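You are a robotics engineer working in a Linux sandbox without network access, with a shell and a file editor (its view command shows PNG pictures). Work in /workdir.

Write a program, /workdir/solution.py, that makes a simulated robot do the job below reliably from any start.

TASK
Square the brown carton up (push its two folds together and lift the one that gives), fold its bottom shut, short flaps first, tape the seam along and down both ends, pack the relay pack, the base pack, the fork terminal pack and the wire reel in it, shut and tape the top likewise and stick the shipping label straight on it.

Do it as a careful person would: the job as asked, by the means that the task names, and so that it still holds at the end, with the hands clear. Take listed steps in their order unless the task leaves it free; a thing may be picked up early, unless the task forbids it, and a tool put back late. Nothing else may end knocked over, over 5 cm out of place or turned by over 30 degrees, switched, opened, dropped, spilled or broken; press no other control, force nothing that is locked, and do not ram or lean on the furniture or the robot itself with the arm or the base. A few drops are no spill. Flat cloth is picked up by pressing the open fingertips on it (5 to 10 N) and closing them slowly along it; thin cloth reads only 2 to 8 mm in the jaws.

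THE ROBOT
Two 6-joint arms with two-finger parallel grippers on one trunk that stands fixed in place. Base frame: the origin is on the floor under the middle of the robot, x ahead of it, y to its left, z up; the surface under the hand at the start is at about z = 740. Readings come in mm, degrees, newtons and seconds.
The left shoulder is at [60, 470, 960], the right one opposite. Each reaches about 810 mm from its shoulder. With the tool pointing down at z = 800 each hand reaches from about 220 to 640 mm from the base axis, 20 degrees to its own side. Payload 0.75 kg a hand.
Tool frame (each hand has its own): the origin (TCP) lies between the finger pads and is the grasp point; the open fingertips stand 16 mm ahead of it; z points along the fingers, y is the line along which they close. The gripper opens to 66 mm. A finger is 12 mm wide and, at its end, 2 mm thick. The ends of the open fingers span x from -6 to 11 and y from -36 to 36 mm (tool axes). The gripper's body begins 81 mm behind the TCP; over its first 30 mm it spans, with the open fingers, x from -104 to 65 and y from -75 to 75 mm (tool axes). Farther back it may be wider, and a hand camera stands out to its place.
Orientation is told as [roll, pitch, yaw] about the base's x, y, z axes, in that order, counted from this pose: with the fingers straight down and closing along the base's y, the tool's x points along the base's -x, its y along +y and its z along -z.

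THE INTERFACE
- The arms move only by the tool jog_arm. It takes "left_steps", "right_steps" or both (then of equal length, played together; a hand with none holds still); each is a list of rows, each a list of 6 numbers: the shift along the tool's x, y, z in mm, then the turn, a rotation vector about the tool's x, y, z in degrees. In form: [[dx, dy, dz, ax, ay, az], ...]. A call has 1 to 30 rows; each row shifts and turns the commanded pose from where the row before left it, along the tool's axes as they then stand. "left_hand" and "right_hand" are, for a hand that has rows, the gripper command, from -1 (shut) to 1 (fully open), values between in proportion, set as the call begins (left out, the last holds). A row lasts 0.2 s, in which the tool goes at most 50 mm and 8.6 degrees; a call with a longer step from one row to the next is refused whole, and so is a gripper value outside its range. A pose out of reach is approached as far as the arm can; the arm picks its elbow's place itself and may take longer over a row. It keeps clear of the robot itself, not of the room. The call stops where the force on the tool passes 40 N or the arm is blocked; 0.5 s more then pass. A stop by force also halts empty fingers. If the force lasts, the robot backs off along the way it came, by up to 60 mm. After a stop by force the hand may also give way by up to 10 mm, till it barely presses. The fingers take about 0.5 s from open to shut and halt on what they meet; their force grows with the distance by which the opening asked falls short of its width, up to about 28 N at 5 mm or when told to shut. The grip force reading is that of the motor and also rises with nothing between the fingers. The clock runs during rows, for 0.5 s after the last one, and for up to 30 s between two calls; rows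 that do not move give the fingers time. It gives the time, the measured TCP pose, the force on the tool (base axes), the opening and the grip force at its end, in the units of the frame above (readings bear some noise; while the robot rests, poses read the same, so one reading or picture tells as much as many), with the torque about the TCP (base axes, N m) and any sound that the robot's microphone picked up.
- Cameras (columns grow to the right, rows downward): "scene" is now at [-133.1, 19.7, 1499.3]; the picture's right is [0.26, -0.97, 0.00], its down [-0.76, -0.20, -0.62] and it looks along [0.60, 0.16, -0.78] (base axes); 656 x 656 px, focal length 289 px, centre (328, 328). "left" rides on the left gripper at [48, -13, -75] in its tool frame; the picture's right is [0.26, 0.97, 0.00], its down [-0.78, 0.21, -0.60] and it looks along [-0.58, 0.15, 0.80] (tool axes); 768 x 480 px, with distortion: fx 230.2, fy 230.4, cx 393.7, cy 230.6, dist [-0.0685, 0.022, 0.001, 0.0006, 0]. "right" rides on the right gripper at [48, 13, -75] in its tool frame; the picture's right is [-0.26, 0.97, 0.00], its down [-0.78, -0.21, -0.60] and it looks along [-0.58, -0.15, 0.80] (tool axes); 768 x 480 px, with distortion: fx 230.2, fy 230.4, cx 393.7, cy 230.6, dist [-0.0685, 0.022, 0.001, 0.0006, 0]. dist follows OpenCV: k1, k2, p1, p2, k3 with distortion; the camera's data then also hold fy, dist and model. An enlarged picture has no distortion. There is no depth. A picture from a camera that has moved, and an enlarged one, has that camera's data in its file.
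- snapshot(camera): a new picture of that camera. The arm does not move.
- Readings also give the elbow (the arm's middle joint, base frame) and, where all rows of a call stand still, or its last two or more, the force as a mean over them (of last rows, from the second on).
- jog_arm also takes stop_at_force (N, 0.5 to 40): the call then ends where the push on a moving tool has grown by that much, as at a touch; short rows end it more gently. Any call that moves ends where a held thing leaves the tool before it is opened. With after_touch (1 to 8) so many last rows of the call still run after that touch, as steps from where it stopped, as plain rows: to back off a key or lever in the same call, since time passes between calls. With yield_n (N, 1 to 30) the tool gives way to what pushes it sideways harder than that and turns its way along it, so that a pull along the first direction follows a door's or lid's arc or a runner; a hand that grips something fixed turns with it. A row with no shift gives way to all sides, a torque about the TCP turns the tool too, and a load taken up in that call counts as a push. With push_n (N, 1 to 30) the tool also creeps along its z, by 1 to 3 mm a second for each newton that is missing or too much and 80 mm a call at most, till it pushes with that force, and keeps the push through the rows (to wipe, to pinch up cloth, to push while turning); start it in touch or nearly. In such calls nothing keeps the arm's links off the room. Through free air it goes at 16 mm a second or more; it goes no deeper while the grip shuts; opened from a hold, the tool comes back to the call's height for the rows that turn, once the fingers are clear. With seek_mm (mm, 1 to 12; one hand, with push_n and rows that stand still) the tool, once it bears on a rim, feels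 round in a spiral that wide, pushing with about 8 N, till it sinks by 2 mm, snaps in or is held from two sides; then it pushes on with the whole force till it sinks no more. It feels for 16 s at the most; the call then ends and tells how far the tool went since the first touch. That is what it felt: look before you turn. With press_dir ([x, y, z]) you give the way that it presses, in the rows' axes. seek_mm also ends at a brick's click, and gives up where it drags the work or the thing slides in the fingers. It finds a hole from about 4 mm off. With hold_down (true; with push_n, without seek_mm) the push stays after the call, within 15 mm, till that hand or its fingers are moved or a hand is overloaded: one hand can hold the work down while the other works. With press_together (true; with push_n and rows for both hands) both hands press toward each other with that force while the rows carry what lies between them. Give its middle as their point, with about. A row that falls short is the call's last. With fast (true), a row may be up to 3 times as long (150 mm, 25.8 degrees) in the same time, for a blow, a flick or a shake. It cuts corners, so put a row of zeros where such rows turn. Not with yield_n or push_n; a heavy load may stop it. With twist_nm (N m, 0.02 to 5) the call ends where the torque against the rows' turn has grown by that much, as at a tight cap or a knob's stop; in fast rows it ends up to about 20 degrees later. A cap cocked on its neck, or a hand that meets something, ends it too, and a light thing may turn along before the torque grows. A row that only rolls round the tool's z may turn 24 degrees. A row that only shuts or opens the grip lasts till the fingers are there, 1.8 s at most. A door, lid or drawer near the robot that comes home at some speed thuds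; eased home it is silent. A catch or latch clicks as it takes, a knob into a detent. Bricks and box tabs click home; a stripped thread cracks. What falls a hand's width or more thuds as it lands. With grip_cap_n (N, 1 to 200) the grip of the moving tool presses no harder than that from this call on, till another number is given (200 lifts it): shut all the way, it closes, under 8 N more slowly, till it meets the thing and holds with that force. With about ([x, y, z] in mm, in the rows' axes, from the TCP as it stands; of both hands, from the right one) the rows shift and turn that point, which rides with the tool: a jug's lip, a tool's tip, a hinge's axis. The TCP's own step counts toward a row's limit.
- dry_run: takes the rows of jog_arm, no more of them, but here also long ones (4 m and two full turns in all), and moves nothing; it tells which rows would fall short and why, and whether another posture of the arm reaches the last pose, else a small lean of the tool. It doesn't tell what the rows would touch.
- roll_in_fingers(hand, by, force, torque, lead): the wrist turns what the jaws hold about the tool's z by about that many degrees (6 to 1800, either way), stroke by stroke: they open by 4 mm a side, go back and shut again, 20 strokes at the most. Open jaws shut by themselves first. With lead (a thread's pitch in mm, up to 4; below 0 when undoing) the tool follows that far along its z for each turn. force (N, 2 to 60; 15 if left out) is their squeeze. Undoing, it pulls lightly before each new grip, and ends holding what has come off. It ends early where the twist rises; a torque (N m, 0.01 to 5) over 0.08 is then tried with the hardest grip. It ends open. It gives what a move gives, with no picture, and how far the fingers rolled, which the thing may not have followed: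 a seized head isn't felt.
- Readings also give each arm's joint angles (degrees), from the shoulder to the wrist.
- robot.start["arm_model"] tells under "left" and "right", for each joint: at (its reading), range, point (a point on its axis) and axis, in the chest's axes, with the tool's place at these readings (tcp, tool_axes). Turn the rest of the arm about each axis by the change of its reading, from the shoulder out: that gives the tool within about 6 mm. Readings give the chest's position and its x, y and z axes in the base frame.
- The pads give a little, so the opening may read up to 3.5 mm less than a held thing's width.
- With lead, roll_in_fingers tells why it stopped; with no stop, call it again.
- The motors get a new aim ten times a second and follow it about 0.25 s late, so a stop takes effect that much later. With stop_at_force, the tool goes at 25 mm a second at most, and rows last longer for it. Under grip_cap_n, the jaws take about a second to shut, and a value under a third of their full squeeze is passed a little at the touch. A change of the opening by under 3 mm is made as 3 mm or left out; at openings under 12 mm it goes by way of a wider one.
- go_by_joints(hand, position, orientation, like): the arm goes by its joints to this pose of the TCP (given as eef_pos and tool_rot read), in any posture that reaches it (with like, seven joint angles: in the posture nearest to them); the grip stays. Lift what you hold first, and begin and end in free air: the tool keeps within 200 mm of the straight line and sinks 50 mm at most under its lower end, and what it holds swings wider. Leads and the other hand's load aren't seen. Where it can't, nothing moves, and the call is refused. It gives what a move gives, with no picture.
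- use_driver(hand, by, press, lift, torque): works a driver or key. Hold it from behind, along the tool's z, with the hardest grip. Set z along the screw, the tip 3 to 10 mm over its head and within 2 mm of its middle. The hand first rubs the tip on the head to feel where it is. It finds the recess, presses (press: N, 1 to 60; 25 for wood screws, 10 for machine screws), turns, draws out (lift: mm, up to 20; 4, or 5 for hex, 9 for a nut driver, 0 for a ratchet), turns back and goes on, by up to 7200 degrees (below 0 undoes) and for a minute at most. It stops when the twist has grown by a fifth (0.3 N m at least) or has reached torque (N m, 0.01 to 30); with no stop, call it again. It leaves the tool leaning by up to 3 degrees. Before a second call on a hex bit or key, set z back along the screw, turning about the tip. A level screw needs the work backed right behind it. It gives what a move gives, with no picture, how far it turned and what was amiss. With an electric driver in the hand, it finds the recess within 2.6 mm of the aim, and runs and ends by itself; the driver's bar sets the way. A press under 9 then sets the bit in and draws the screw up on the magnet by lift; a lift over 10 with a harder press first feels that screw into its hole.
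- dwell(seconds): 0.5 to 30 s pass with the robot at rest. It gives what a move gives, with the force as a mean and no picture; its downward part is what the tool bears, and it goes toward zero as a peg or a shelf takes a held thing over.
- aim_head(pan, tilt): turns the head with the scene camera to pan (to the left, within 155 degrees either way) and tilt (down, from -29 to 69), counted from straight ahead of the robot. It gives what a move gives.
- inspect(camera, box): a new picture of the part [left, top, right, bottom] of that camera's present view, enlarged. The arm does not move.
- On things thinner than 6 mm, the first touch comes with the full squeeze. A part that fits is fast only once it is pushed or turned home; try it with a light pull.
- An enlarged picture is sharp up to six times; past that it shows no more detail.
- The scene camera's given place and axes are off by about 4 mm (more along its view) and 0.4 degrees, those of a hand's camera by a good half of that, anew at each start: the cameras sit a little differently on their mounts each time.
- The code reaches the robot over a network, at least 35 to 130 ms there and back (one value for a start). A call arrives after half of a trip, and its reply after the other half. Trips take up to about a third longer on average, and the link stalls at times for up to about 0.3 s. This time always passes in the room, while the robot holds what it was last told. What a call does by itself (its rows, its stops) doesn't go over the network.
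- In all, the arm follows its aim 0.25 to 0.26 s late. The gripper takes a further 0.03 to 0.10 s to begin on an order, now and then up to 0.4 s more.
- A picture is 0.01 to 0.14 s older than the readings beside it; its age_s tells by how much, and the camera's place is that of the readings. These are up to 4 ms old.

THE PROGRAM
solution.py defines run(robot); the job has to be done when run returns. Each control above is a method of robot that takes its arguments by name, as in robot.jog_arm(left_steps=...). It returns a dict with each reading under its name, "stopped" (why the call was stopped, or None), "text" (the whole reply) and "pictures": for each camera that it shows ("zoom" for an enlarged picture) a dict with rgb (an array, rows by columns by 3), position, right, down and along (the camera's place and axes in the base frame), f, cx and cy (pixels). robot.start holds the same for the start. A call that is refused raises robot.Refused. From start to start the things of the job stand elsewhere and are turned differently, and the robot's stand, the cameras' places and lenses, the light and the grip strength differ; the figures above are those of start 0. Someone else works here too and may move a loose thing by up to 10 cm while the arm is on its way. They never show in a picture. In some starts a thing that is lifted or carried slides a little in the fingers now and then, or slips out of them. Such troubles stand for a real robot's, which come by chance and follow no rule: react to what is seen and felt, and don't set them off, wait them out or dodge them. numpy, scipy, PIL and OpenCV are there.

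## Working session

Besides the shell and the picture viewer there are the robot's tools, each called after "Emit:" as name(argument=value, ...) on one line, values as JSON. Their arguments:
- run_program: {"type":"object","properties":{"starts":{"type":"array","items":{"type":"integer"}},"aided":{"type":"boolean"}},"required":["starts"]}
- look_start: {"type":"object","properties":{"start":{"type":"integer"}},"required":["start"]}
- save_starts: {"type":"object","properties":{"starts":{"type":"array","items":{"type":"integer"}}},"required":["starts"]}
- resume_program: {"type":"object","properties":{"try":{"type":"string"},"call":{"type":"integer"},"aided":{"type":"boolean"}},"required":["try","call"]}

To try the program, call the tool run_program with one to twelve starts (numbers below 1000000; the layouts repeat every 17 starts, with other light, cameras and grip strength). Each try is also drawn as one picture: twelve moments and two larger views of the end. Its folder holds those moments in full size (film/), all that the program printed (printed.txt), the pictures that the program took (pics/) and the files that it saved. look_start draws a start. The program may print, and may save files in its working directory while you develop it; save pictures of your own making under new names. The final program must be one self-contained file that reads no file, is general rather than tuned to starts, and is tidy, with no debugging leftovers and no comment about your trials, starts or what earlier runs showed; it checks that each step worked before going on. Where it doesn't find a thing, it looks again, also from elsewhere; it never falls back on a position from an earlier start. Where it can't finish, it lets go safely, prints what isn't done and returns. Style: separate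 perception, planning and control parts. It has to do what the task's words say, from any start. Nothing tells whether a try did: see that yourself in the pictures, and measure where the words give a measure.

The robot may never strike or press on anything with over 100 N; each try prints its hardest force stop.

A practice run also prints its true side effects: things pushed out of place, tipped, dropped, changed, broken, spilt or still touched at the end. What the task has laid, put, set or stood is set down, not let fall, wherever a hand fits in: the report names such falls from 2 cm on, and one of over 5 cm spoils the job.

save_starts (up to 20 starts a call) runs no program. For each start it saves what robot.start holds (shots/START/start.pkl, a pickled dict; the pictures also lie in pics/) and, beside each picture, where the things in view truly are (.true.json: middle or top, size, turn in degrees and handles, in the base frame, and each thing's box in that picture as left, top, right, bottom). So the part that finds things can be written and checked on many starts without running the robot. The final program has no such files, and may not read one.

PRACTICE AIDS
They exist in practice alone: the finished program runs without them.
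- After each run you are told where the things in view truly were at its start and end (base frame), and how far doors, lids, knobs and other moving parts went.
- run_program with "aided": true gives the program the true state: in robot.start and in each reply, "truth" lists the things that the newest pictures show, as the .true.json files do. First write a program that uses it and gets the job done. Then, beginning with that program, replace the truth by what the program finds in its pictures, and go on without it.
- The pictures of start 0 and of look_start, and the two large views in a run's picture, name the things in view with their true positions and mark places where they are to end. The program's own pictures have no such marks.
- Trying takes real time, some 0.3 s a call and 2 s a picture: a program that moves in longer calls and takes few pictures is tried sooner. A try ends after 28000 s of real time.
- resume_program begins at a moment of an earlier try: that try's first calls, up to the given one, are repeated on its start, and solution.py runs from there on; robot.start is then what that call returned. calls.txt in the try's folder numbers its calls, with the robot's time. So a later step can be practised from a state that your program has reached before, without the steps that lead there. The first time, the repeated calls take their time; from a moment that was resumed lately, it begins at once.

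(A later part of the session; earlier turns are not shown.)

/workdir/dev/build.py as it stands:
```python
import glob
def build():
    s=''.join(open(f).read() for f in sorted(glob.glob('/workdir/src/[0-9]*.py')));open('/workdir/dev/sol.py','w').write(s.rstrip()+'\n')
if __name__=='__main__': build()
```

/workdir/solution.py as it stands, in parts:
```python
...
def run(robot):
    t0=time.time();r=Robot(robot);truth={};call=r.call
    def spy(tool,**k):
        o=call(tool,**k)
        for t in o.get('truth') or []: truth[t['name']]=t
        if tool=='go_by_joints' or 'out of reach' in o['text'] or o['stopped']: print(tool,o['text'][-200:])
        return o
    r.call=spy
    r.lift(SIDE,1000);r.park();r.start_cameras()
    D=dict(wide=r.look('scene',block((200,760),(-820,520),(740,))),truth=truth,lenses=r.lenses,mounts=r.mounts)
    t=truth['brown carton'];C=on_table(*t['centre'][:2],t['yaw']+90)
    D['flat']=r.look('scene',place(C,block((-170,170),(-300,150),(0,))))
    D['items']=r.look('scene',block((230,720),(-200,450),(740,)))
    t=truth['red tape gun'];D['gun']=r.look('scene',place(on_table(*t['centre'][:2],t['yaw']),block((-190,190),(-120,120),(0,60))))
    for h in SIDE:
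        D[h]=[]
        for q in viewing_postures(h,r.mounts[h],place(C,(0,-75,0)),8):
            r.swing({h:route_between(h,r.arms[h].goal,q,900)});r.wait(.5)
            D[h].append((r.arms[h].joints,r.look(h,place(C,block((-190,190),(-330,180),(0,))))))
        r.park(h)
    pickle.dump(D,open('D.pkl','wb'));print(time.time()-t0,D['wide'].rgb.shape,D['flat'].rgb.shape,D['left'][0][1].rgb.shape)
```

```bash
cd /workdir && sed -i 's/place(C,(0,-75,0)),8)/place(C,(0,-75,0)),6)/' solution.py && python3 dev/build.py && cat dev/m.py && cat dev/lib.py && cat dev/tp.py
```

```text
import sys,glob,os
from PIL import Image,ImageDraw
# usage: m.py run cols width pattern...
run=sorted(glob.glob(f'/workdir/runs/{sys.argv[1]}*'))[-1] if sys.argv[1]!='-' else sorted(glob.glob('/workdir/runs/*'))[-1]
cols=int(sys.argv[2]);w=int(sys.argv[3])
fs=[f for p in sys.argv[4:] for f in sorted(glob.glob(f'{run}/{p}.png'))]
ims=[Image.open(f).convert('RGB') for f in fs];ims=[i.resize((w,int(i.height*w/i.width)),Image.LANCZOS) for i in ims]
rows=[ims[i:i+cols] for i in range(0,len(ims),cols)];H=[max(i.height for i in r) for r in rows]
W=Image.new('RGB',(cols*w,sum(H)));d=ImageDraw.Draw(W)
for k,(f,i) in enumerate(zip(fs,ims)):
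    xy=((k%cols)*w,sum(H[:k//cols]));W.paste(i,xy);d.text((xy[0]+3,xy[1]+2),os.path.basename(f)[:-4],fill=(255,255,0),stroke_width=1,stroke_fill=(0,0,0))
W.save('/workdir/v/a.png');print(run,W.size)
import numpy as np, pickle, time, math, cv2
from scipy.spatial.transform import Rotation as Ro
from PIL import Image
np.set_printoptions(precision=1,suppress=True,linewidth=180)
A=lambda *v: np.array(v,float)
HANDS=('left','right')
SH={'left':A(60,470,960),'right':A(60,-470,960)}
SG={'left':A(-1,1,1,-1,1,-1),'right':A(1,1,1,1,1,1)}
LO=A(-175,-104,2,-175,-105,-175);HI=A(175,70,178,175,126,175)
DOWN=np.diag([-1.,1,-1])
X,Y,Z=np.eye(3)
def unit(v): v=np.asarray(v,float); return v/np.linalg.norm(v)
def rv(v): return cv2.Rodrigues(np.radians(np.asarray(v,float)))[0]
def logr(R): return np.degrees(Ro.from_matrix(R).as_rotvec())
def rx(a): c,s=math.cos(math.radians(a)),math.sin(math.radians(a)); return np.array([[1,0,0],[0,c,-s],[0,s,c]])
def ry(a): c,s=math.cos(math.radians(a)),math.sin(math.radians(a)); return np.array([[c,0,s],[0,1,0],[-s,0,c]])
def rz(a): c,s=math.cos(math.radians(a)),math.sin(math.radians(a)); return np.array([[c,-s,0],[s,c,0],[0,0,1]])
def T(p=(0,0,0),R=np.eye(3)):
    M=np.eye(4);M[:3,:3]=R;M[:3,3]=p;return M
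def inv(M): return T(-M[:3,:3].T@M[:3,3],M[:3,:3].T)
def ap(M,P): return np.asarray(P,float)@M[:3,:3].T+M[:3,3]
def axes(z,y=None,x=None):
    z=unit(z)
    if y is not None:
        y=np.asarray(y,float);y=unit(y-z*(y@z));x=np.cross(y,z)
    else:
        x=np.asarray(x,float);x=unit(x-z*(x@z));y=np.cross(z,x)
    return np.column_stack([x,y,z])
def fk(h,q,all=False):
    q=np.asarray(q)*SG[h]
    R1=rz(q[0])@ry(q[1]);e=SH[h]+R1@A(59.55,0,300)
    R2=R1@ry(q[2]);w=e+R2@A(0,0,300)
    R=R2@rz(q[3])@ry(q[4])@rz(q[5])
    M=T(w+R@A(0,0,199.8),R)
    return (M,e,w) if all else M
def wrap(a): return (a+180)%360-180
def ik(h,M):
    w=M[:3,3]-M[:3,2]*199.8-SH[h]
    q0=math.degrees(math.atan2(w[1],w[0]));r=math.hypot(w[0],w[1]);d=math.hypot(r,w[2])
    L1=math.hypot(59.55,300);off=math.degrees(math.atan2(59.55,300))
    c=(d*d-L1*L1-300*300)/(2*L1*300)
    if abs(c)>1: return []
    b=math.acos(c)
    q1=math.degrees(math.atan2(r,w[2])-math.atan2(300*math.sin(b),L1+300*c))-off
    q2=math.degrees(b)+off
    W=(rz(q0)@ry(q1+q2)).T@M[:3,:3]
    out=[]
    for s in (1,-1):
        q4=s*math.degrees(math.acos(np.clip(W[2,2],-1,1)))
        q3=math.degrees(math.atan2(s*W[1,2],s*W[0,2]));q5=math.degrees(math.atan2(s*W[2,1],-s*W[2,0]))
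        out.append(A(q0,q1,q2,q3,q4,q5)*SG[h])
    return out
def margin(q): return min((q-LO).min(),(HI-q).min())
def interp(M0,M1,t):
    return T(M0[:3,3]*(1-t)+M1[:3,3]*t,M0[:3,:3]@rv(logr(M0[:3,:3].T@M1[:3,:3])*t))
def rpy(M): return Ro.from_matrix(M[:3,:3]@DOWN).as_euler('xyz',degrees=True)
def pose_of(r,h): return T(r[h+'_eef_pos'],Ro.from_euler('xyz',r[h+'_tool_rot'],degrees=True).as_matrix()@DOWN)
def q_of(r,h): return np.delete(np.array(r[h+'_joint angles'],float),2)
def camT(p): 
    R=np.column_stack([p['right'],p['down'],p['along']]);u,_,v=np.linalg.svd(R);return T(p['position'],u@v)
def project(p,P,C=None):
    Q=ap(inv(camT(p) if C is None else C),P);x=Q[...,0]/Q[...,2];y=Q[...,1]/Q[...,2]
    if 'dist' in p:
        k1,k2,p1,p2,k3=p['dist'];r2=x*x+y*y;g=1+k1*r2+k2*r2*r2+k3*r2**3
        x,y=x*g+2*p1*x*y+p2*(r2+2*x*x),y*g+p1*(r2+2*y*y)+2*p2*x*y
    return np.stack([x*p['f']+p['cx'],y*p.get('fy',p['f'])+p['cy']],-1)
def rays(p,uv,C=None):
    uv=np.asarray(uv,float).reshape(-1,1,2)
    K=np.array([[p['f'],0,p['cx']],[0,p.get('fy',p['f']),p['cy']],[0,0,1]])
    n=cv2.undistortPointsIter(uv,K,np.array(p.get('dist',np.zeros(5)),float),None,None,(3,30,1e-6)).reshape(-1,2)
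    C=camT(p) if C is None else C
    d=np.c_[n,np.ones(len(n))]@C[:3,:3].T
    return C[:3,3],d/np.linalg.norm(d,axis=1,keepdims=True)
def onplane(p,uv,z,C=None):
    o,d=rays(p,uv,C);return o+d*((z-o[2])/d[:,2])[:,None]

class Bot:
    def __init__(s,robot,cmd=None):
        s.robot=robot;s.r=robot.start;s.log=[];s.truth={};s.n=0;s.t0=time.time()
        s.cmd=cmd or {h:pose_of(s.r,h) for h in HANDS}
        s.take(s.r)
    def take(s,r):
        if 'left_eef_pos' in r: s.r=r
        for t in r.get('truth',[]) or []: s.truth[t['name']]=dict(t,n=s.n)
    def call(s,name,**kw):
        r=getattr(s.robot,name)(**kw);s.n+=1;s.take(r)
        s.log.append(dict(name=name,kw=kw,r={k:v for k,v in r.items() if k!='pictures'},cmd={h:m.copy() for h,m in s.cmd.items()}))
        return r
    def save(s): pickle.dump(s.log,open('log.pkl','wb'))
    def at(s,h): return pose_of(s.r,h)
    def q(s,h): return q_of(s.r,h)
    def f(s,h): return np.array(s.r[h+'_wrist_force'])
    def show(s,tag='',hands=HANDS):
        for h in hands:
            M=s.at(h);C=s.cmd[h]
            print(f"#{s.n} {tag} t{s.r['clock']:.0f} {h[0]} p{M[:3,3]} e{M[:3,3]-C[:3,3]} re{logr(M[:3,:3]@C[:3,:3].T)} F{s.f(h)} o{s.r[h+'_opening']}")
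    def play(s,paths,grip={},**kw):
        import re
        n=max(len(p) for p in paths.values());i=0;bad=0
        while i<n:
            a=dict(kw)
            for h,p in paths.items():
                rows=[]
                for j in range(i,min(n,i+30)):
                    M=p[min(j,len(p)-1)];D=inv(s.cmd[h])@M;s.cmd[h]=M
                    rows.append([float(v) for v in np.r_[D[:3,3],logr(D[:3,:3])]])
                a[h+'_steps']=rows
                if h in grip: a[h+'_hand']=float(np.clip(grip[h]/33-1,-1,1))
            r=s.call('jog_arm',**a)
            extra=[l for l in r['text'].split('\n') if not l.startswith(('left_','right_','chest','head','clock','stops so far','left joints','right joints'))]
            if extra: print('  !',s.n,extra)
            m=re.search(r'(left|right) hand out of reach.*?row (\d+)',r['text'])
            if r['stopped']:
                for h in HANDS: s.cmd[h]=s.at(h)
                s.log[-1]['cmd']={h:m.copy() for h,m in s.cmd.items()}
                break
            if m:
                i+=int(m[2]);bad+=1
                for h,p in paths.items(): s.cmd[h]=p[min(i-1,len(p)-1)]
                h=m[1]
                try: goj(s,h,s.cmd[h])
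                except Exception as e: print('goj',e);goj(s,h,s.at(h));break
                if bad>2: break
            else: i+=30
        return r
    def move(s,left=None,right=None,v=25,w=7,grip={},tag=None,wait=0,**kw):
        g={h:(m if isinstance(m,list) else [m]) for h,m in (('left',left),('right',right)) if m is not None}
        for h in grip: g.setdefault(h,[s.cmd[h]])
        paths={h:[] for h in g};cur={h:s.cmd[h] for h in g}
        for k in range(max(map(len,g.values()))):
            nx={h:g[h][min(k,len(g[h])-1)] for h in g}
            n=max(1,*[math.ceil(max(np.linalg.norm(nx[h][:3,3]-cur[h][:3,3])/v,np.linalg.norm(logr(cur[h][:3,:3].T@nx[h][:3,:3]))/w)-1e-6) for h in g])
            for h in g: paths[h]+=[interp(cur[h],nx[h],(j+1)/n) for j in range(n)]
            cur=nx
        for h in g: paths[h]+=[cur[h]]*wait
        r=s.play(paths,grip,**kw)
        if tag is not None: s.show(tag,list(g))
        return r
    def pic(s,cam,name=None):
        r=s.call('snapshot',camera=cam);p=r['pictures'][cam]
        if name: s.keep(p,name,r)
        return p
    def keep(s,p,name,r):
        Image.fromarray(p['rgb']).save(name+'.png');pickle.dump(dict({k:v for k,v in p.items() if k!='rgb'},truth=r.get('truth'),r={k:v for k,v in s.r.items() if k!='pictures'}),open(name+'.pkl','wb'))
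    def zoom(s,P,size,name=None):
        if not hasattr(s,'sc'): s.sc=s.robot.start['pictures'].get('scene') or s.pic('scene')
        u,v=project(s.sc,P);d=size/2*s.sc['f']/ap(inv(camT(s.sc)),P)[2]
        u=np.clip(u,d,656-d);v=np.clip(v,d,656-d)
        r=s.call('inspect',camera='scene',box=[int(u-d),int(v-d),int(u-d)+int(2*d),int(v-d)+int(2*d)]);p=r['pictures']['zoom']
        if name: s.keep(p,name,r)
        return p
    def carton(s):
        o=[]
        for k,t in s.truth.items():
            if k.startswith('brown carton') and t['n']==s.n:
                if 'now' in t: o.append(''.join(w[0] if w!='back' else 'k' for w in k.split()[2:])+f"={t['now']:.0f}")
                elif 'centre' in t: o.append(f"C{t['centre']} y{t['yaw']} t{t['tilt']}")
        print('   carton',' '.join(sorted(o)))
def load(path):
    p=pickle.load(open(path+'.pkl','rb'));p['rgb']=np.array(Image.open(path+'.png').convert('RGB'));return p
def tip(p,R): return T(np.asarray(p,float)-R[:,2]*16,R)
def resumed(robot,run,call):
    import glob
    log=pickle.load(open(glob.glob(f'/workdir/runs/{run}*/log.pkl')[0],'rb'))[:call]
    b=Bot(robot,dict(log[-1]['cmd']));b.log=log;b.n=call
    for e in log: b.take(e['r'])
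    b.take(robot.start)
    return b
cs=lambda a:(math.cos(math.radians(a)),math.sin(math.radians(a)))
def _cam(s):
    R=np.column_stack([(.26*s,.97,0),(-.78,.21*s,-.6),(-.58,.15*s,.8)]);u,_,v=np.linalg.svd(R);return T((48,-13*s,-75),u@v)
CAM={'left':_cam(1),'right':_cam(-1)}
HANDPTS=np.array([(0,36,16),(0,-36,16),(35,75,-81),(35,-75,-81),(-35,75,-81),(-35,-75,-81),(-104,22,-90),(-104,-22,-90),(-104,22,-135),(-104,-22,-135),(65,0,-81),(0,0,-240)],float)
def best_q(h,M,near):
    qs=[q for q in ik(h,M) if margin(q)>2]
    return min(qs,key=lambda q:np.abs(q-near).max()) if qs else None
def jpath(h,q0,q1,v=35,w=8):
    n=1
    while True:
        P=[fk(h,q0+(q1-q0)*i/n) for i in range(n+1)]
        D=[inv(a)@b for a,b in zip(P,P[1:])]
        k=max(max(np.linalg.norm(d[:3,3])/v,np.linalg.norm(logr(d[:3,:3]))/w) for d in D)
        k=max(k,np.abs(q1-q0).max()/n/12)
        if k<=1: return P[1:]
        n=max(n+1,int(n*k))
def CF(b):
    t=b.truth['brown carton inside'];R=rz(t['yaw']+90);return T(A(*t['top'][:2],740)+R@A(44.5,0,0),R)
ROLLER=A(141.5,-52,0)
def gunpose(P,d,phi):
    c,s=cs(phi);d=unit(d);u=-Z*c+d*s;v=-Z*s-d*c;R=np.column_stack([u,v,np.cross(u,v)]);return T(P-R@ROLLER,R)
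def hzoom(b,h,P,size,name):
    p=b.pic(h);u,v=project(p,P);d=max(20,size/2*p['f']/ap(inv(camT(p)),P)[2])
    u=np.clip(u,d,768-d);v=np.clip(v,d,480-d)
    r=b.call('inspect',camera=h,box=[int(u-d),int(v-d),int(u-d)+int(2*d),int(v-d)+int(2*d)]);p=r['pictures']['zoom']
    b.keep(p,name,r);return p
def goj(b,h,M,q=None):
    q=best_q(h,M,b.q(h)) if q is None else q
    r=b.call('go_by_joints',hand=h,position=[float(v) for v in M[:3,3]],orientation=[float(v) for v in rpy(M)],like=[float(v) for v in np.insert(q,2,0)]);b.cmd[h]=M
    b.log[-1]['cmd']={h:m.copy() for h,m in b.cmd.items()}
def SF(b):
    t=b.truth;g=lambda n:A(*t['brown carton '+n]['centre'])
    l,r=g('left wall'),g('right wall');d=l-r
    return T(A(*((l+r)/2)[:2],740),rz(math.degrees(math.atan2(d[1],d[0]))))
def go2(b,L,**kw):
    for h in L[-1]:
        for l in L:
            q=ik(h,l[h])
            if not q or margin(q[0])<1: print('unreach',h,q[:1]);break
    b.move(**{h:[l[h] for l in L] for h in L[-1]},**kw);b.carton()
def BF(b):
    S=SF(b);return S if S[0,0]>0 else S@T(R=rz(180))
from lib import *
def setup(b):
    S=SF(b);d=S[:3,0];H=T((-54.9,-16.5,-15.7),rv((10,-29.2,-4.9))@DOWN)
    def g(x,z,phi,y=0):
        q=ik('right',gunpose(ap(S,(x,y,z)),d,phi)@H)[0]
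        return fk('right',q-A(0,1.3,1.2,0,0,0))
    def st(tag):
        t=b.truth['red tape gun'];G=b.at('right')@inv(H);L=inv(S)@G;fl=[b.truth[f'brown carton {n} bottom flap']['now'] for n in ('front','back')]
        c=ap(inv(S),t['centre']);v=c-ap(inv(S),t['handles'][0]);ph=math.degrees(math.atan2(v[0],-v[2]))+10.5
        print(b.n,tag,'rol',ap(L,ROLLER),'true x',round(c[0]+141.5*cs(ph)[1]+52*cs(ph)[0]),'phi',round(math.degrees(math.atan2(L[0,0],-L[2,0]))),round(ph),'w',100*L[[0,2],2],'F',np.round(b.f('right')@S[:3,:3]),'M',round(float(np.array(b.r['right_moment'])@S[:3,1]),2),'o',b.r['right_opening'],'S',ap(inv(S),SF(b)[:3,3])[:2],min(fl))
    def L(y,z,t,x=15): return S@tip((x,y,z),axes((0,cs(t)[0],-cs(t)[1]),x=(0,0,-1)))
    def flip(M,n=14):
        M0=b.cmd['right'];q0=best_q('right',M0,b.q('right'));q1=ik('right',M)[1 if q0[4]>0 else 0];r=ap(inv(H),ROLLER);P=[]
        for t in np.linspace(0,1,n+1)[1:]:
            q=q0+(q1-q0)*t;want=ap(M0,r)*(1-t)+ap(M,r)*t
            for _ in range(5):
                f=lambda q:ap(fk('right',q),r);J=np.column_stack([(f(q+np.eye(6)[i]*.1)-f(q))*10 for i in range(3)]);q[:3]+=np.linalg.solve(J,want-f(q))
            P.append(fk('right',q))
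        b.play({'right':P});print(b.q('right'),q1)
    return S,g,st,L,flip
```

Emit:
run_program(starts=[0,1,2,3,4,8], aided=true)

```text
start 0: the program crashed; ended at 158 s after 53 calls; force stops 0; side effects: none; picture: runs/061_start0/film.png
truly, at the start (base frame, mm): brown carton middle [361.0, -85.0, 742.0], turned -67.0 degrees; relay pack middle [320.0, 122.0, 759.0], turned -98.0 degrees; brown carton inside top [320.0, -102.0, 818.0], turned -67.0 degrees; base pack middle [352.0, 351.0, 757.0], turned 74.0 degrees; fork terminal pack middle [435.0, 147.0, 755.0], turned -51.0 degrees; wire reel middle [389.0, 238.0, 758.0], turned 102.0 degrees; shipping label middle [569.0, 158.0, 815.0], turned -100.0 degrees; brown carton left bottom flap middle [269.0, -85.0, 748.0], turned to 0.0 degrees (shut 90.0, open 0.0); brown carton left wall middle [348.0, -52.0, 748.0], turned to 2.0 degrees (shut 90.0, open 0.0); brown carton front bottom flap middle [279.0, -119.0, 742.0], turned to 0.0 degrees (shut 90.0, open 0.0); brown carton back bottom flap middle [336.0, -257.0, 751.0], turned to 0.0 degrees (shut 90.0, open 0.0); brown carton back wall middle [419.0, -223.0, 751.0], turned to 178.0 degrees (shut 90.0, open 0.0); brown carton left top flap middle [426.0, -20.0, 748.0], turned to 0.0 degrees (shut 90.0, open 0.0); brown carton front top flap middle [443.0, -51.0, 742.0], turned to 0.0 degrees (shut 90.0, open 0.0); brown carton back top flap middle [501.0, -189.0, 751.0], turned to 0.0 degrees (shut 90.0, open 0.0); label feeder middle [595.0, 153.0, 777.0], turned -100.0 degrees
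truly, at the end (base frame, mm): brown carton middle [361.0, -85.0, 742.0], turned -67.0 degrees; relay pack middle [320.0, 122.0, 759.0], turned -98.0 degrees; brown carton inside top [320.0, -102.0, 818.0], turned -67.0 degrees; base pack middle [352.0, 351.0, 757.0], turned 74.0 degrees; fork terminal pack middle [435.0, 147.0, 755.0], turned -51.0 degrees; wire reel middle [389.0, 238.0, 758.0], turned 102.0 degrees; shipping label middle [569.0, 158.0, 815.0], turned -100.0 degrees
truly, parts that move: brown carton left bottom flap turns from 90 (shut) to 0 (open) degrees: 0 at the start, 0 to 0 on the way, 0 at the end; brown carton left wall turns from 90 (shut) to 0 (open) degrees: 2 at the start, 2 to 2 on the way, 2 at the end; brown carton front bottom flap turns from 90 (shut) to 0 (open) degrees: 0 at the start, 0 to 0 on the way, 0 at the end; brown carton back bottom flap turns from 90 (shut) to 0 (open) degrees: 0 at the start, 0 to 0 on the way, 0 at the end; brown carton back wall turns from 90 (shut) to 0 (open) degrees: 178 at the start, 178 to 178 on the way, 178 at the end; brown carton left top flap turns from 90 (shut) to 0 (open) degrees: 0 at the start, 0 to 0 on the way, 0 at the end; brown carton front top flap turns from 90 (shut) to 0 (open) degrees: 0 at the start, 0 to 0 on the way, 0 at the end; brown carton back top flap turns from 90 (shut) to 0 (open) degrees: 0 at the start, 0 to 0 on the way, 0 at the end
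jog_arm degrees)
right joints allow a turn about the tool's z of: [340.0, -350.0]
chest position: [0.1, 0.1, 960.1]
chest axes: [[1.0, 0.0, 0.0], [0.0, 1.0, 0.0], [0.0, 0.0, 1.0]]
head pan, tilt: [-8.0, 54.0]
Traceback (most recent call last):
  File "solution.py", line 20, in run
    r.swing({h:route_between(h,r.arms[h].goal,q,900)});r.wait(.5)
    ~~~~~~~^^^^^^^^^^^^^^^^^^^^^^^^^^^^^^^^^^^^^^^^^^^
  File "/workdir/dev/sol.py", line 556, in swing
    self.follow(joint_tracks(routes), grip)
    ~~~~~~~~~~~^^^^^^^^^^^^^^^^^^^^^^^^^^^^
  File "/workdir/dev/sol.py", line 531, in follow
    self.check_reply(reply, tracks)
    ~~~~~~~~~~~~~~~~^^^^^^^^^^^^^^^
  File "/workdir/dev/sol.py", line 546, in check_reply
    raise Setback("a hand fell short of its way")
sol.Setback: a hand fell short of its way

start 1: the program crashed; ended at 33 s after 18 calls; force stops 0; side effects: none; picture: runs/061_start1/film.png
truly, at the start (base frame, mm): brown carton middle [414.0, -168.0, 742.0], turned -78.0 degrees; relay pack middle [311.0, 44.0, 759.0], turned -142.0 degrees; brown carton inside top [371.0, -177.0, 818.0], turned -78.0 degrees; base pack middle [291.0, 203.0, 757.0], turned -17.0 degrees; fork terminal pack middle [425.0, 63.0, 755.0], turned -165.0 degrees; wire reel middle [409.0, 227.0, 758.0], turned 12.0 degrees; shipping label middle [531.0, 107.0, 815.0], turned -103.0 degrees; brown carton left bottom flap middle [324.0, -151.0, 748.0], turned to 0.0 degrees (shut 90.0, open 0.0); brown carton front bottom flap middle [327.0, -186.0, 742.0], turned to 0.0 degrees (shut 90.0, open 0.0); brown carton left wall middle [407.0, -134.0, 748.0], turned to 2.0 degrees (shut 90.0, open 0.0); brown carton back bottom flap middle [358.0, -333.0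, 751.0], turned to 0.0 degrees (shut 90.0, open 0.0); brown carton back wall middle [445.0, -315.0, 751.0], turned to 178.0 degrees (shut 90.0, open 0.0); brown carton left top flap middle [490.0, -117.0, 748.0], turned to 0.0 degrees (shut 90.0, open 0.0); brown carton front top flap middle [501.0, -150.0, 742.0], turned to 0.0 degrees (shut 90.0, open 0.0); brown carton back top flap middle [532.0, -297.0, 751.0], turned to 0.0 degrees (shut 90.0, open 0.0); label feeder middle [557.0, 102.0, 777.0], turned -103.0 degrees
truly, at the end (base frame, mm): brown carton middle [414.0, -168.0, 742.0], turned -78.0 degrees; relay pack middle [311.0, 44.0, 759.0], turned -142.0 degrees; brown carton inside top [371.0, -177.0, 818.0], turned -78.0 degrees; base pack middle [291.0, 203.0, 757.0], turned -17.0 degrees; fork terminal pack middle [425.0, 63.0, 755.0], turned -165.0 degrees; wire reel middle [409.0, 227.0, 758.0], turned 12.0 degrees; shipping label middle [531.0, 107.0, 815.0], turned -103.0 degrees; red tape gun middle [471.0, -504.0, 769.0], turned 13.0 degrees; brown carton back bottom flap middle [358.0, -333.0, 751.0], turned to 0.0 degrees (shut 90.0, open 0.0); brown carton back wall middle [445.0, -315.0, 751.0], turned to 178.0 degrees (shut 90.0, open 0.0)
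truly, parts that move: brown carton left bottom flap turns from 90 (shut) to 0 (open) degrees: 0 at the start, 0 to 0 on the way, 0 at the end; brown carton front bottom flap turns from 90 (shut) to 0 (open) degrees: 0 at the start, 0 to 0 on the way, 0 at the end; brown carton left wall turns from 90 (shut) to 0 (open) degrees: 2 at the start, 2 to 2 on the way, 2 at the end; brown carton back bottom flap turns from 90 (shut) to 0 (open) degrees: 0 at the start, 0 to 0 on the way, 0 at the end; brown carton back wall turns from 90 (shut) to 0 (open) degrees: 178 at the start, 178 to 178 on the way, 178 at the end; brown carton left top flap turns from 90 (shut) to 0 (open) degrees: 0 at the start, 0 to 0 on the way, 0 at the end; brown carton front top flap turns from 90 (shut) to 0 (open) degrees: 0 at the start, 0 to 0 on the way, 0 at the end; brown carton back top flap turns from 90 (shut) to 0 (open) degrees: 0 at the start, 0 to 0 on the way, 0 at the end
jog_arm  1256.1]
left joints allow a turn about the tool's z of: [320.0, -360.0]
chest position: [0.0, -0.0, 960.1]
chest axes: [[1.0, 0.0, 0.0], [0.0, 1.0, 0.0], [0.0, 0.0, 1.0]]
head pan, tilt: [-8.0, 53.9]
Traceback (most recent call last):
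  File "solution.py", line 20, in run
    r.swing({h:route_between(h,r.arms[h].goal,q,900)});r.wait(.5)
    ~~~~~~~^^^^^^^^^^^^^^^^^^^^^^^^^^^^^^^^^^^^^^^^^^^
  File "/workdir/dev/sol.py", line 556, in swing
    self.follow(joint_tracks(routes), grip)
    ~~~~~~~~~~~^^^^^^^^^^^^^^^^^^^^^^^^^^^^
  File "/workdir/dev/sol.py", line 531, in follow
    self.check_reply(reply, tracks)
    ~~~~~~~~~~~~~~~~^^^^^^^^^^^^^^^
  File "/workdir/dev/sol.py", line 546, in check_reply
    raise Setback("a hand fell short of its way")
sol.Setback: a hand fell short of its way

start 2: the program crashed; ended at 27 s after 16 calls; force stops 0; side effects: none; picture: runs/061_start2/film.png
truly, at the start (base frame, mm): brown carton middle [450.0, -225.0, 742.0], turned -90.0 degrees; relay pack middle [348.0, -65.0, 759.0], turned -176.0 degrees; brown carton inside top [405.0, -225.0, 818.0], turned -90.0 degrees; base pack middle [324.0, 39.0, 757.0], turned 8.0 degrees; fork terminal pack middle [480.0, 166.0, 755.0], turned 121.0 degrees; wire reel middle [430.0, 78.0, 758.0], turned 77.0 degrees; shipping label middle [580.0, 10.0, 815.0], turned -90.0 degrees; brown carton left bottom flap middle [365.0, -190.0, 748.0], turned to 0.0 degrees (shut 90.0, open 0.0); brown carton front bottom flap middle [361.0, -225.0, 742.0], turned to 0.0 degrees (shut 90.0, open 0.0); brown carton left wall middle [450.0, -190.0, 748.0], turned to 2.0 degrees (shut 90.0, open 0.0); label feeder middle [606.0, 10.0, 777.0], turned -90.0 degrees; brown carton back bottom flap middle [361.0, -375.0, 751.0], turned to 0.0 degrees (shut 90.0, open 0.0); brown carton left top flap middle [535.0, -190.0, 748.0], turned to 0.0 degrees (shut 90.0, open 0.0); brown carton back wall middle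 [450.0, -375.0, 751.0], turned to 178.0 degrees (shut 90.0, open 0.0); brown carton front top flap middle [539.0, -225.0, 742.0], turned to 0.0 degrees (shut 90.0, open 0.0); brown carton back top flap middle [539.0, -375.0, 751.0], turned to 0.0 degrees (shut 90.0, open 0.0)
truly, at the end (base frame, mm): brown carton middle [450.0, -225.0, 742.0], turned -90.0 degrees; relay pack middle [348.0, -65.0, 759.0], turned -176.0 degrees; brown carton inside top [405.0, -225.0, 818.0], turned -90.0 degrees; base pack middle [324.0, 39.0, 757.0], turned 8.0 degrees; fork terminal pack middle [480.0, 166.0, 755.0], turned 121.0 degrees; wire reel middle [430.0, 78.0, 758.0], turned 77.0 degrees; shipping label middle [580.0, 10.0, 815.0], turned -90.0 degrees; brown carton back bottom flap middle [361.0, -375.0, 751.0], turned to 0.0 degrees (shut 90.0, open 0.0); red tape gun middle [479.0, -616.0, 769.0], turned 10.0 degrees; brown carton back wall middle [450.0, -375.0, 751.0], turned to 178.0 degrees (shut 90.0, open 0.0); brown carton back top flap middle [539.0, -375.0, 751.0], turned to 0.0 degrees (shut 90.0, open 0.0)
truly, parts that move: brown carton left bottom flap turns from 90 (shut) to 0 (open) degrees: 0 at the start, 0 to 0 on the way, 0 at the end; brown carton front bottom flap turns from 90 (shut) to 0 (open) degrees: 0 at the start, 0 to 0 on the way, 0 at the end; brown carton left wall turns from 90 (shut) to 0 (open) degrees: 2 at the start, 2 to 2 on the way, 2 at the end; brown carton back bottom flap turns from 90 (shut) to 0 (open) degrees: 0 at the start, 0 to 0 on the way, 0 at the end; brown carton left top flap turns from 90 (shut) to 0 (open) degrees: 0 at the start, 0 to 0 on the way, 0 at the end; brown carton back wall turns from 90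 (shut) to 0 (open) degrees: 178 at the start, 178 to 178 on the way, 178 at the end; brown carton front top flap turns from 90 (shut) to 0 (open) degrees: 0 at the start, 0 to 0 on the way, 0 at the end; brown carton back top flap turns from 90 (shut) to 0 (open) degrees: 0 at the start, 0 to 0 on the way, 0 at the end
jog_arm  1257.0]
left joints allow a turn about the tool's z of: [320.0, -100.0]
chest position: [0.1, -0.0, 959.9]
chest axes: [[1.0, 0.0, 0.0], [0.0, 1.0, 0.0], [0.0, 0.0, 1.0]]
head pan, tilt: [-8.0, 54.0]
Traceback (most recent call last):
  File "solution.py", line 20, in run
    r.swing({h:route_between(h,r.arms[h].goal,q,900)});r.wait(.5)
    ~~~~~~~^^^^^^^^^^^^^^^^^^^^^^^^^^^^^^^^^^^^^^^^^^^
  File "/workdir/dev/sol.py", line 556, in swing
    self.follow(joint_tracks(routes), grip)
    ~~~~~~~~~~~^^^^^^^^^^^^^^^^^^^^^^^^^^^^
  File "/workdir/dev/sol.py", line 531, in follow
    self.check_reply(reply, tracks)
    ~~~~~~~~~~~~~~~~^^^^^^^^^^^^^^^
  File "/workdir/dev/sol.py", line 546, in check_reply
    raise Setback("a hand fell short of its way")
sol.Setback: a hand fell short of its way

start 3: the program crashed; ended at 46 s after 21 calls; force stops 0; side effects: none; picture: runs/061_start3/film.png
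truly, at the start (base frame, mm): brown carton middle [380.0, -163.0, 742.0], turned -78.0 degrees; relay pack middle [371.0, 99.0, 759.0], turned 137.0 degrees; brown carton inside top [336.0, -173.0, 818.0], turned -78.0 degrees; base pack middle [404.0, 235.0, 757.0], turned -19.0 degrees; fork terminal pack middle [476.0, 25.0, 755.0], turned -6.0 degrees; wire reel middle [504.0, 302.0, 758.0], turned -151.0 degrees; shipping label middle [600.0, 140.0, 815.0], turned -70.0 degrees; brown carton left bottom flap middle [289.0, -147.0, 748.0], turned to 0.0 degrees (shut 90.0, open 0.0); brown carton left wall middle [373.0, -129.0, 748.0], turned to 2.0 degrees (shut 90.0, open 0.0); brown carton front bottom flap middle [293.0, -182.0, 742.0], turned to 0.0 degrees (shut 90.0, open 0.0); brown carton left top flap middle [456.0, -111.0, 748.0], turned to 0.0 degrees (shut 90.0, open 0.0); brown carton front top flap middle [467.0, -145.0, 742.0], turned to 0.0 degrees (shut 90.0, open 0.0); brown carton back bottom flap middle [324.0, -328.0, 751.0], turned to 0.0 degrees (shut 90.0, open 0.0); brown carton back wall middle [411.0, -310.0, 751.0], turned to 178.0 degrees (shut 90.0, open 0.0); brown carton back top flap middle [498.0, -292.0, 751.0], turned to 0.0 degrees (shut 90.0, open 0.0); label feeder middle [624.0, 149.0, 777.0], turned -70.0 degrees
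truly, at the end (base frame, mm): brown carton middle [380.0, -163.0, 742.0], turned -78.0 degrees; relay pack middle [371.0, 99.0, 759.0], turned 137.0 degrees; brown carton inside top [336.0, -173.0, 818.0], turned -78.0 degrees; base pack middle [404.0, 235.0, 757.0], turned -19.0 degrees; fork terminal pack middle [476.0, 25.0, 755.0], turned -6.0 degrees; wire reel middle [504.0, 302.0, 758.0], turned -151.0 degrees; shipping label middle [600.0, 140.0, 815.0], turned -70.0 degrees; brown carton back bottom flap middle [324.0, -328.0, 751.0], turned to 0.0 degrees (shut 90.0, open 0.0); red tape gun middle [538.0, -515.0, 769.0], turned -8.0 degrees; brown carton back wall middle [411.0, -310.0, 751.0], turned to 178.0 degrees (shut 90.0, open 0.0)
truly, parts that move: brown carton left bottom flap turns from 90 (shut) to 0 (open) degrees: 0 at the start, 0 to 0 on the way, 0 at the end; brown carton left wall turns from 90 (shut) to 0 (open) degrees: 2 at the start, 2 to 2 on the way, 2 at the end; brown carton front bottom flap turns from 90 (shut) to 0 (open) degrees: 0 at the start, 0 to 0 on the way, 0 at the end; brown carton left top flap turns from 90 (shut) to 0 (open) degrees: 0 at the start, 0 to 0 on the way, 0 at the end; brown carton front top flap turns from 90 (shut) to 0 (open) degrees: 0 at the start, 0 to 0 on the way, 0 at the end; brown carton back bottom flap turns from 90 (shut) to 0 (open) degrees: 0 at the start, 0 to 0 on the way, 0 at the end; brown carton back wall turns from 90 (shut) to 0 (open) degrees: 178 at the start, 178 to 178 on the way, 178 at the end; brown carton back top flap turns from 90 (shut) to 0 (open) degrees: 0 at the start, 0 to 0 on the way, 0 at the end
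jog_arm  1257.2]
left joints allow a turn about the tool's z of: [60.0, -360.0]
chest position: [-0.3, -0.1, 960.0]
chest axes: [[1.0, 0.0, 0.0], [0.0, 1.0, 0.0], [0.0, 0.0, 1.0]]
head pan, tilt: [-8.0, 53.9]
Traceback (most recent call last):
  File "solution.py", line 20, in run
    r.swing({h:route_between(h,r.arms[h].goal,q,900)});r.wait(.5)
    ~~~~~~~^^^^^^^^^^^^^^^^^^^^^^^^^^^^^^^^^^^^^^^^^^^
  File "/workdir/dev/sol.py", line 556, in swing
    self.follow(joint_tracks(routes), grip)
    ~~~~~~~~~~~^^^^^^^^^^^^^^^^^^^^^^^^^^^^
  File "/workdir/dev/sol.py", line 531, in follow
    self.check_reply(reply, tracks)
    ~~~~~~~~~~~~~~~~^^^^^^^^^^^^^^^
  File "/workdir/dev/sol.py", line 546, in check_reply
    raise Setback("a hand fell short of its way")
sol.Setback: a hand fell short of its way

start 4: the program crashed; ended at 62 s after 26 calls; force stops 0; side effects: none; picture: runs/061_start4/film.png
truly, at the start (base frame, mm): brown carton middle [414.0, -238.0, 742.0], turned -99.0 degrees; relay pack middle [636.0, -118.0, 759.0], turned 175.0 degrees; brown carton inside top [370.0, -230.0, 818.0], turned -99.0 degrees; base pack middle [348.0, 24.0, 757.0], turned -43.0 degrees; fork terminal pack middle [461.0, -66.0, 755.0], turned -109.0 degrees; wire reel middle [461.0, 164.0, 758.0], turned -27.0 degrees; shipping label middle [587.0, 10.0, 815.0], turned -91.0 degrees; brown carton back wall middle [389.0, -385.0, 751.0], turned to 178.0 degrees (shut 90.0, open 0.0); brown carton back top flap middle [477.0, -400.0, 751.0], turned to 0.0 degrees (shut 90.0, open 0.0); brown carton back bottom flap middle [301.0, -371.0, 751.0], turned to 0.0 degrees (shut 90.0, open 0.0); brown carton front top flap middle [501.0, -252.0, 742.0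], turned to 0.0 degrees (shut 90.0, open 0.0); brown carton left wall middle [419.0, -203.0, 748.0], turned to 2.0 degrees (shut 90.0, open 0.0); brown carton front bottom flap middle [326.0, -223.0, 742.0], turned to 0.0 degrees (shut 90.0, open 0.0); brown carton left top flap middle [503.0, -217.0, 748.0], turned to 0.0 degrees (shut 90.0, open 0.0); brown carton left bottom flap middle [336.0, -189.0, 748.0], turned to 0.0 degrees (shut 90.0, open 0.0); red tape gun middle [570.0, -647.0, 769.0], turned -1.0 degrees
truly, at the end (base frame, mm): brown carton middle [414.0, -238.0, 742.0], turned -99.0 degrees; relay pack middle [636.0, -118.0, 759.0], turned 175.0 degrees; brown carton inside top [370.0, -230.0, 818.0], turned -99.0 degrees; base pack middle [348.0, 24.0, 757.0], turned -43.0 degrees; fork terminal pack middle [461.0, -66.0, 755.0], turned -109.0 degrees; wire reel middle [461.0, 164.0, 758.0], turned -27.0 degrees; shipping label middle [587.0, 10.0, 815.0], turned -91.0 degrees; brown carton back wall middle [389.0, -385.0, 751.0], turned to 178.0 degrees (shut 90.0, open 0.0); brown carton back bottom flap middle [301.0, -371.0, 751.0], turned to 0.0 degrees (shut 90.0, open 0.0); brown carton back top flap middle [477.0, -400.0, 751.0], turned to 0.0 degrees (shut 90.0, open 0.0)
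truly, parts that move: brown carton back wall turns from 90 (shut) to 0 (open) degrees: 178 at the start, 178 to 178 on the way, 178 at the end; brown carton back top flap turns from 90 (shut) to 0 (open) degrees: 0 at the start, 0 to 0 on the way, 0 at the end; brown carton back bottom flap turns from 90 (shut) to 0 (open) degrees: 0 at the start, 0 to 0 on the way, 0 at the end; brown carton front top flap turns from 90 (shut) to 0 (open) degrees: 0 at the start, 0 to 0 on the way, 0 at the end; brown carton left wall turns from 90 (shut) to 0 (open) degrees: 2 at the start, 2 to 2 on the way, 2 at the end; brown carton front bottom flap turns from 90 (shut) to 0 (open) degrees: 0 at the start, 0 to 0 on the way, 0 at the end; brown carton left top flap turns from 90 (shut) to 0 (open) degrees: 0 at the start, 0 to 0 on the way, 0 at the end; brown carton left bottom flap turns from 90 (shut) to 0 (open) degrees: 0 at the start, 0 to 0 on the way, 0 at the end
jog_arm  1257.1]
left joints allow a turn about the tool's z of: [60.0, -340.0]
chest position: [-0.2, -0.0, 959.9]
chest axes: [[1.0, 0.0, 0.0], [0.0, 1.0, 0.0], [0.0, 0.0, 1.0]]
head pan, tilt: [-8.0, 54.0]
Traceback (most recent call last):
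  File "solution.py", line 20, in run
    r.swing({h:route_between(h,r.arms[h].goal,q,900)});r.wait(.5)
    ~~~~~~~^^^^^^^^^^^^^^^^^^^^^^^^^^^^^^^^^^^^^^^^^^^
  File "/workdir/dev/sol.py", line 556, in swing
    self.follow(joint_tracks(routes), grip)
    ~~~~~~~~~~~^^^^^^^^^^^^^^^^^^^^^^^^^^^^
  File "/workdir/dev/sol.py", line 531, in follow
    self.check_reply(reply, tracks)
    ~~~~~~~~~~~~~~~~^^^^^^^^^^^^^^^
  File "/workdir/dev/sol.py", line 546, in check_reply
    raise Setback("a hand fell short of its way")
sol.Setback: a hand fell short of its way

start 8: the program crashed; ended at 57 s after 23 calls; force stops 0; side effects: none; picture: runs/061_start8/film.png
truly, at the start (base frame, mm): brown carton middle [481.0, -288.0, 742.0], turned -61.0 degrees; relay pack middle [367.0, -64.0, 759.0], turned -46.0 degrees; brown carton inside top [442.0, -309.0, 818.0], turned -61.0 degrees; base pack middle [334.0, 59.0, 757.0], turned 152.0 degrees; fork terminal pack middle [491.0, -82.0, 755.0], turned -110.0 degrees; wire reel middle [426.0, 81.0, 758.0], turned -173.0 degrees; shipping label middle [606.0, -61.0, 815.0], turned -92.0 degrees; brown carton left bottom flap middle [390.0, -298.0, 748.0], turned to 0.0 degrees (shut 90.0, open 0.0); brown carton front bottom flap middle [403.0, -331.0, 742.0], turned to 0.0 degrees (shut 90.0, open 0.0); brown carton left wall middle [464.0, -257.0, 748.0], turned to 2.0 degrees (shut 90.0, open 0.0); brown carton back bottom flap middle [475.0, -462.0, 751.0], turned to 0.0 degrees (shut 90.0, open 0.0); brown carton left top flap middle [539.0, -216.0, 748.0], turned to 0.0 degrees (shut 90.0, open 0.0); brown carton back wall middle [553.0, -419.0, 751.0], turned to 178.0 degrees (shut 90.0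, open 0.0); brown carton front top flap middle [559.0, -245.0, 742.0], turned to 0.0 degrees (shut 90.0, open 0.0); brown carton back top flap middle [631.0, -377.0, 751.0], turned to -0.0 degrees (shut 90.0, open 0.0); label feeder middle [632.0, -62.0, 777.0], turned -92.0 degrees
truly, at the end (base frame, mm): brown carton middle [481.0, -288.0, 742.0], turned -61.0 degrees; relay pack middle [367.0, -64.0, 759.0], turned -46.0 degrees; brown carton inside top [442.0, -309.0, 818.0], turned -61.0 degrees; base pack middle [334.0, 59.0, 757.0], turned 152.0 degrees; fork terminal pack middle [491.0, -82.0, 755.0], turned -110.0 degrees; wire reel middle [426.0, 81.0, 758.0], turned -173.0 degrees; shipping label middle [606.0, -61.0, 815.0], turned -92.0 degrees; brown carton back bottom flap middle [475.0, -462.0, 751.0], turned to 0.0 degrees (shut 90.0, open 0.0); brown carton front bottom flap middle [403.0, -331.0, 742.0], turned to 0.0 degrees (shut 90.0, open 0.0); red tape gun middle [510.0, -655.0, 769.0], turned 13.0 degrees; brown carton left bottom flap middle [390.0, -298.0, 748.0], turned to 0.0 degrees (shut 90.0, open 0.0); brown carton back wall middle [553.0, -419.0, 751.0], turned to 178.0 degrees (shut 90.0, open 0.0)
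truly, parts that move: brown carton left bottom flap turns from 90 (shut) to 0 (open) degrees: 0 at the start, 0 to 0 on the way, 0 at the end; brown carton front bottom flap turns from 90 (shut) to 0 (open) degrees: 0 at the start, 0 to 0 on the way, 0 at the end; brown carton left wall turns from 90 (shut) to 0 (open) degrees: 2 at the start, 2 to 2 on the way, 2 at the end; brown carton back bottom flap turns from 90 (shut) to 0 (open) degrees: 0 at the start, 0 to 0 on the way, 0 at the end; brown carton left top flap turns from 90 (shut) to 0 (open) degrees: 0 at the start, 0 to 0 on the way, 0 at the end; brown carton back wall turns from 90 (shut) to 0 (open) degrees: 178 at the start, 178 to 178 on the way, 178 at the end; brown carton front top flap turns from 90 (shut) to 0 (open) degrees: 0 at the start, 0 to 0 on the way, 0 at the end; brown carton back top flap turns from 90 (shut) to 0 (open) degrees: -0 at the start, -0 to -0 on the way, -0 at the end
jog_arm , 1257.1]
left joints allow a turn about the tool's z of: [60.0, -360.0]
chest position: [0.0, -0.1, 959.8]
chest axes: [[1.0, 0.0, 0.0], [0.0, 1.0, 0.0], [0.0, 0.0, 1.0]]
head pan, tilt: [-8.1, 54.1]
Traceback (most recent call last):
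  File "solution.py", line 20, in run
    r.swing({h:route_between(h,r.arms[h].goal,q,900)});r.wait(.5)
    ~~~~~~~^^^^^^^^^^^^^^^^^^^^^^^^^^^^^^^^^^^^^^^^^^^
  File "/workdir/dev/sol.py", line 556, in swing
    self.follow(joint_tracks(routes), grip)
    ~~~~~~~~~~~^^^^^^^^^^^^^^^^^^^^^^^^^^^^
  File "/workdir/dev/sol.py", line 531, in follow
    self.check_reply(reply, tracks)
    ~~~~~~~~~~~~~~~~^^^^^^^^^^^^^^^
  File "/workdir/dev/sol.py", line 546, in check_reply
    raise Setback("a hand fell short of its way")
sol.Setback: a hand fell short of its way
```

```bash
cd /workdir && ls runs/061_start2; tail -5 runs/061_start2/calls.txt | cut -c1-600; tail -3 runs/061_start1/calls.txt | cut -c1-600;  tail -3 runs/061_start3/calls.txt | cut -c1-600; grep -h "out of reach" runs/0*/printed.txt | cut -c1-420 | head -20; grep -c go_by runs/0[56]*/calls.txt
```

```text
calls.txt
film
film.png
pics
printed.txt
solution.py
12 15.6 s jog_arm
13 16.7 s dwell
14 16.8 s inspect
15 23.5 s jog_arm
16 26.7 s jog_arm
16 23.3 s inspect
17 29.9 s jog_arm
18 33.2 s jog_arm
19 38.4 s jog_arm
20 45.0 s jog_arm
21 46.4 s jog_arm
  ! 5 ['right hand out of reach, approached as far as the arm can: row 4 (row 4: joint 2 at its end (1 is at the shoulder); short by 4.0 mm and 1.0 degrees)']
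  ! 34 ['right hand out of reach, approached as far as the arm can: row 7 (row 7: joint 2 at its end (1 is at the shoulder); short by 5.0 mm and 1.0 degrees)']
  ! 39 ["right hand out of reach, approached as far as the arm can: row 12 (row 12: the arm would meet the robot's body; short by 11.0 mm and 1.0 degrees)"]
  ! 46 ['left hand out of reach, approached as far as the arm can: row 9 (row 9: joint 4 at its end (1 is at the shoulder); short by 3.0 mm and 5.0 degrees)']
  ! 48 ['left hand out of reach, approached as far as the arm can: row 1 (row 1: joint 4 at its end (1 is at the shoulder); short by 5.0 mm and 4.0 degrees)']
  ! 44 ["left hand out of reach, approached as far as the arm can: row 1 (row 1: the arm can't take that pose from this posture; short by 0.0 mm and 3.0 degrees)"]
  ! 44 ["left hand out of reach, approached as far as the arm can: row 1 (row 1: the arm can't take that pose from this posture; short by 0.0 mm and 3.0 degrees)"]
  ! 97 ['right hand out of reach, approached as far as the arm can: row 11 (row 11: the arm is stretched; short by 13.0 mm and 1.0 degrees)']
  ! 110 ['right hand out of reach, approached as far as the arm can: row 3 (row 3: joint 6 at its end (1 is at the shoulder); short by 9.0 mm and 2.0 degrees)']
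  ! 172 ['left hand out of reach, approached as far as the arm can: row 27 (row 27: joint 6 at its end (1 is at the shoulder); short by 8.0 mm and 1.0 degrees)']
runs/050_start10/calls.txt:5
runs/051_start10/calls.txt:5
runs/052_start10/calls.txt:5
runs/053_start10/calls.txt:5
runs/054_start10/calls.txt:5
runs/055_start10/calls.txt:5
runs/056_start10/calls.txt:5
runs/057_start10/calls.txt:5
runs/058_start10/calls.txt:0
runs/058_start25/calls.txt:0
runs/058_start3/calls.txt:0
runs/059_start10/calls.txt:0
runs/059_start20/calls.txt:0
runs/060_start10/calls.txt:0
runs/060_start8/calls.txt:0
runs/061_start0/calls.txt:0
runs/061_start1/calls.txt:0
runs/061_start2/calls.txt:0
runs/061_start3/calls.txt:0
runs/061_start4/calls.txt:0
runs/061_start8/calls.txt:0
```

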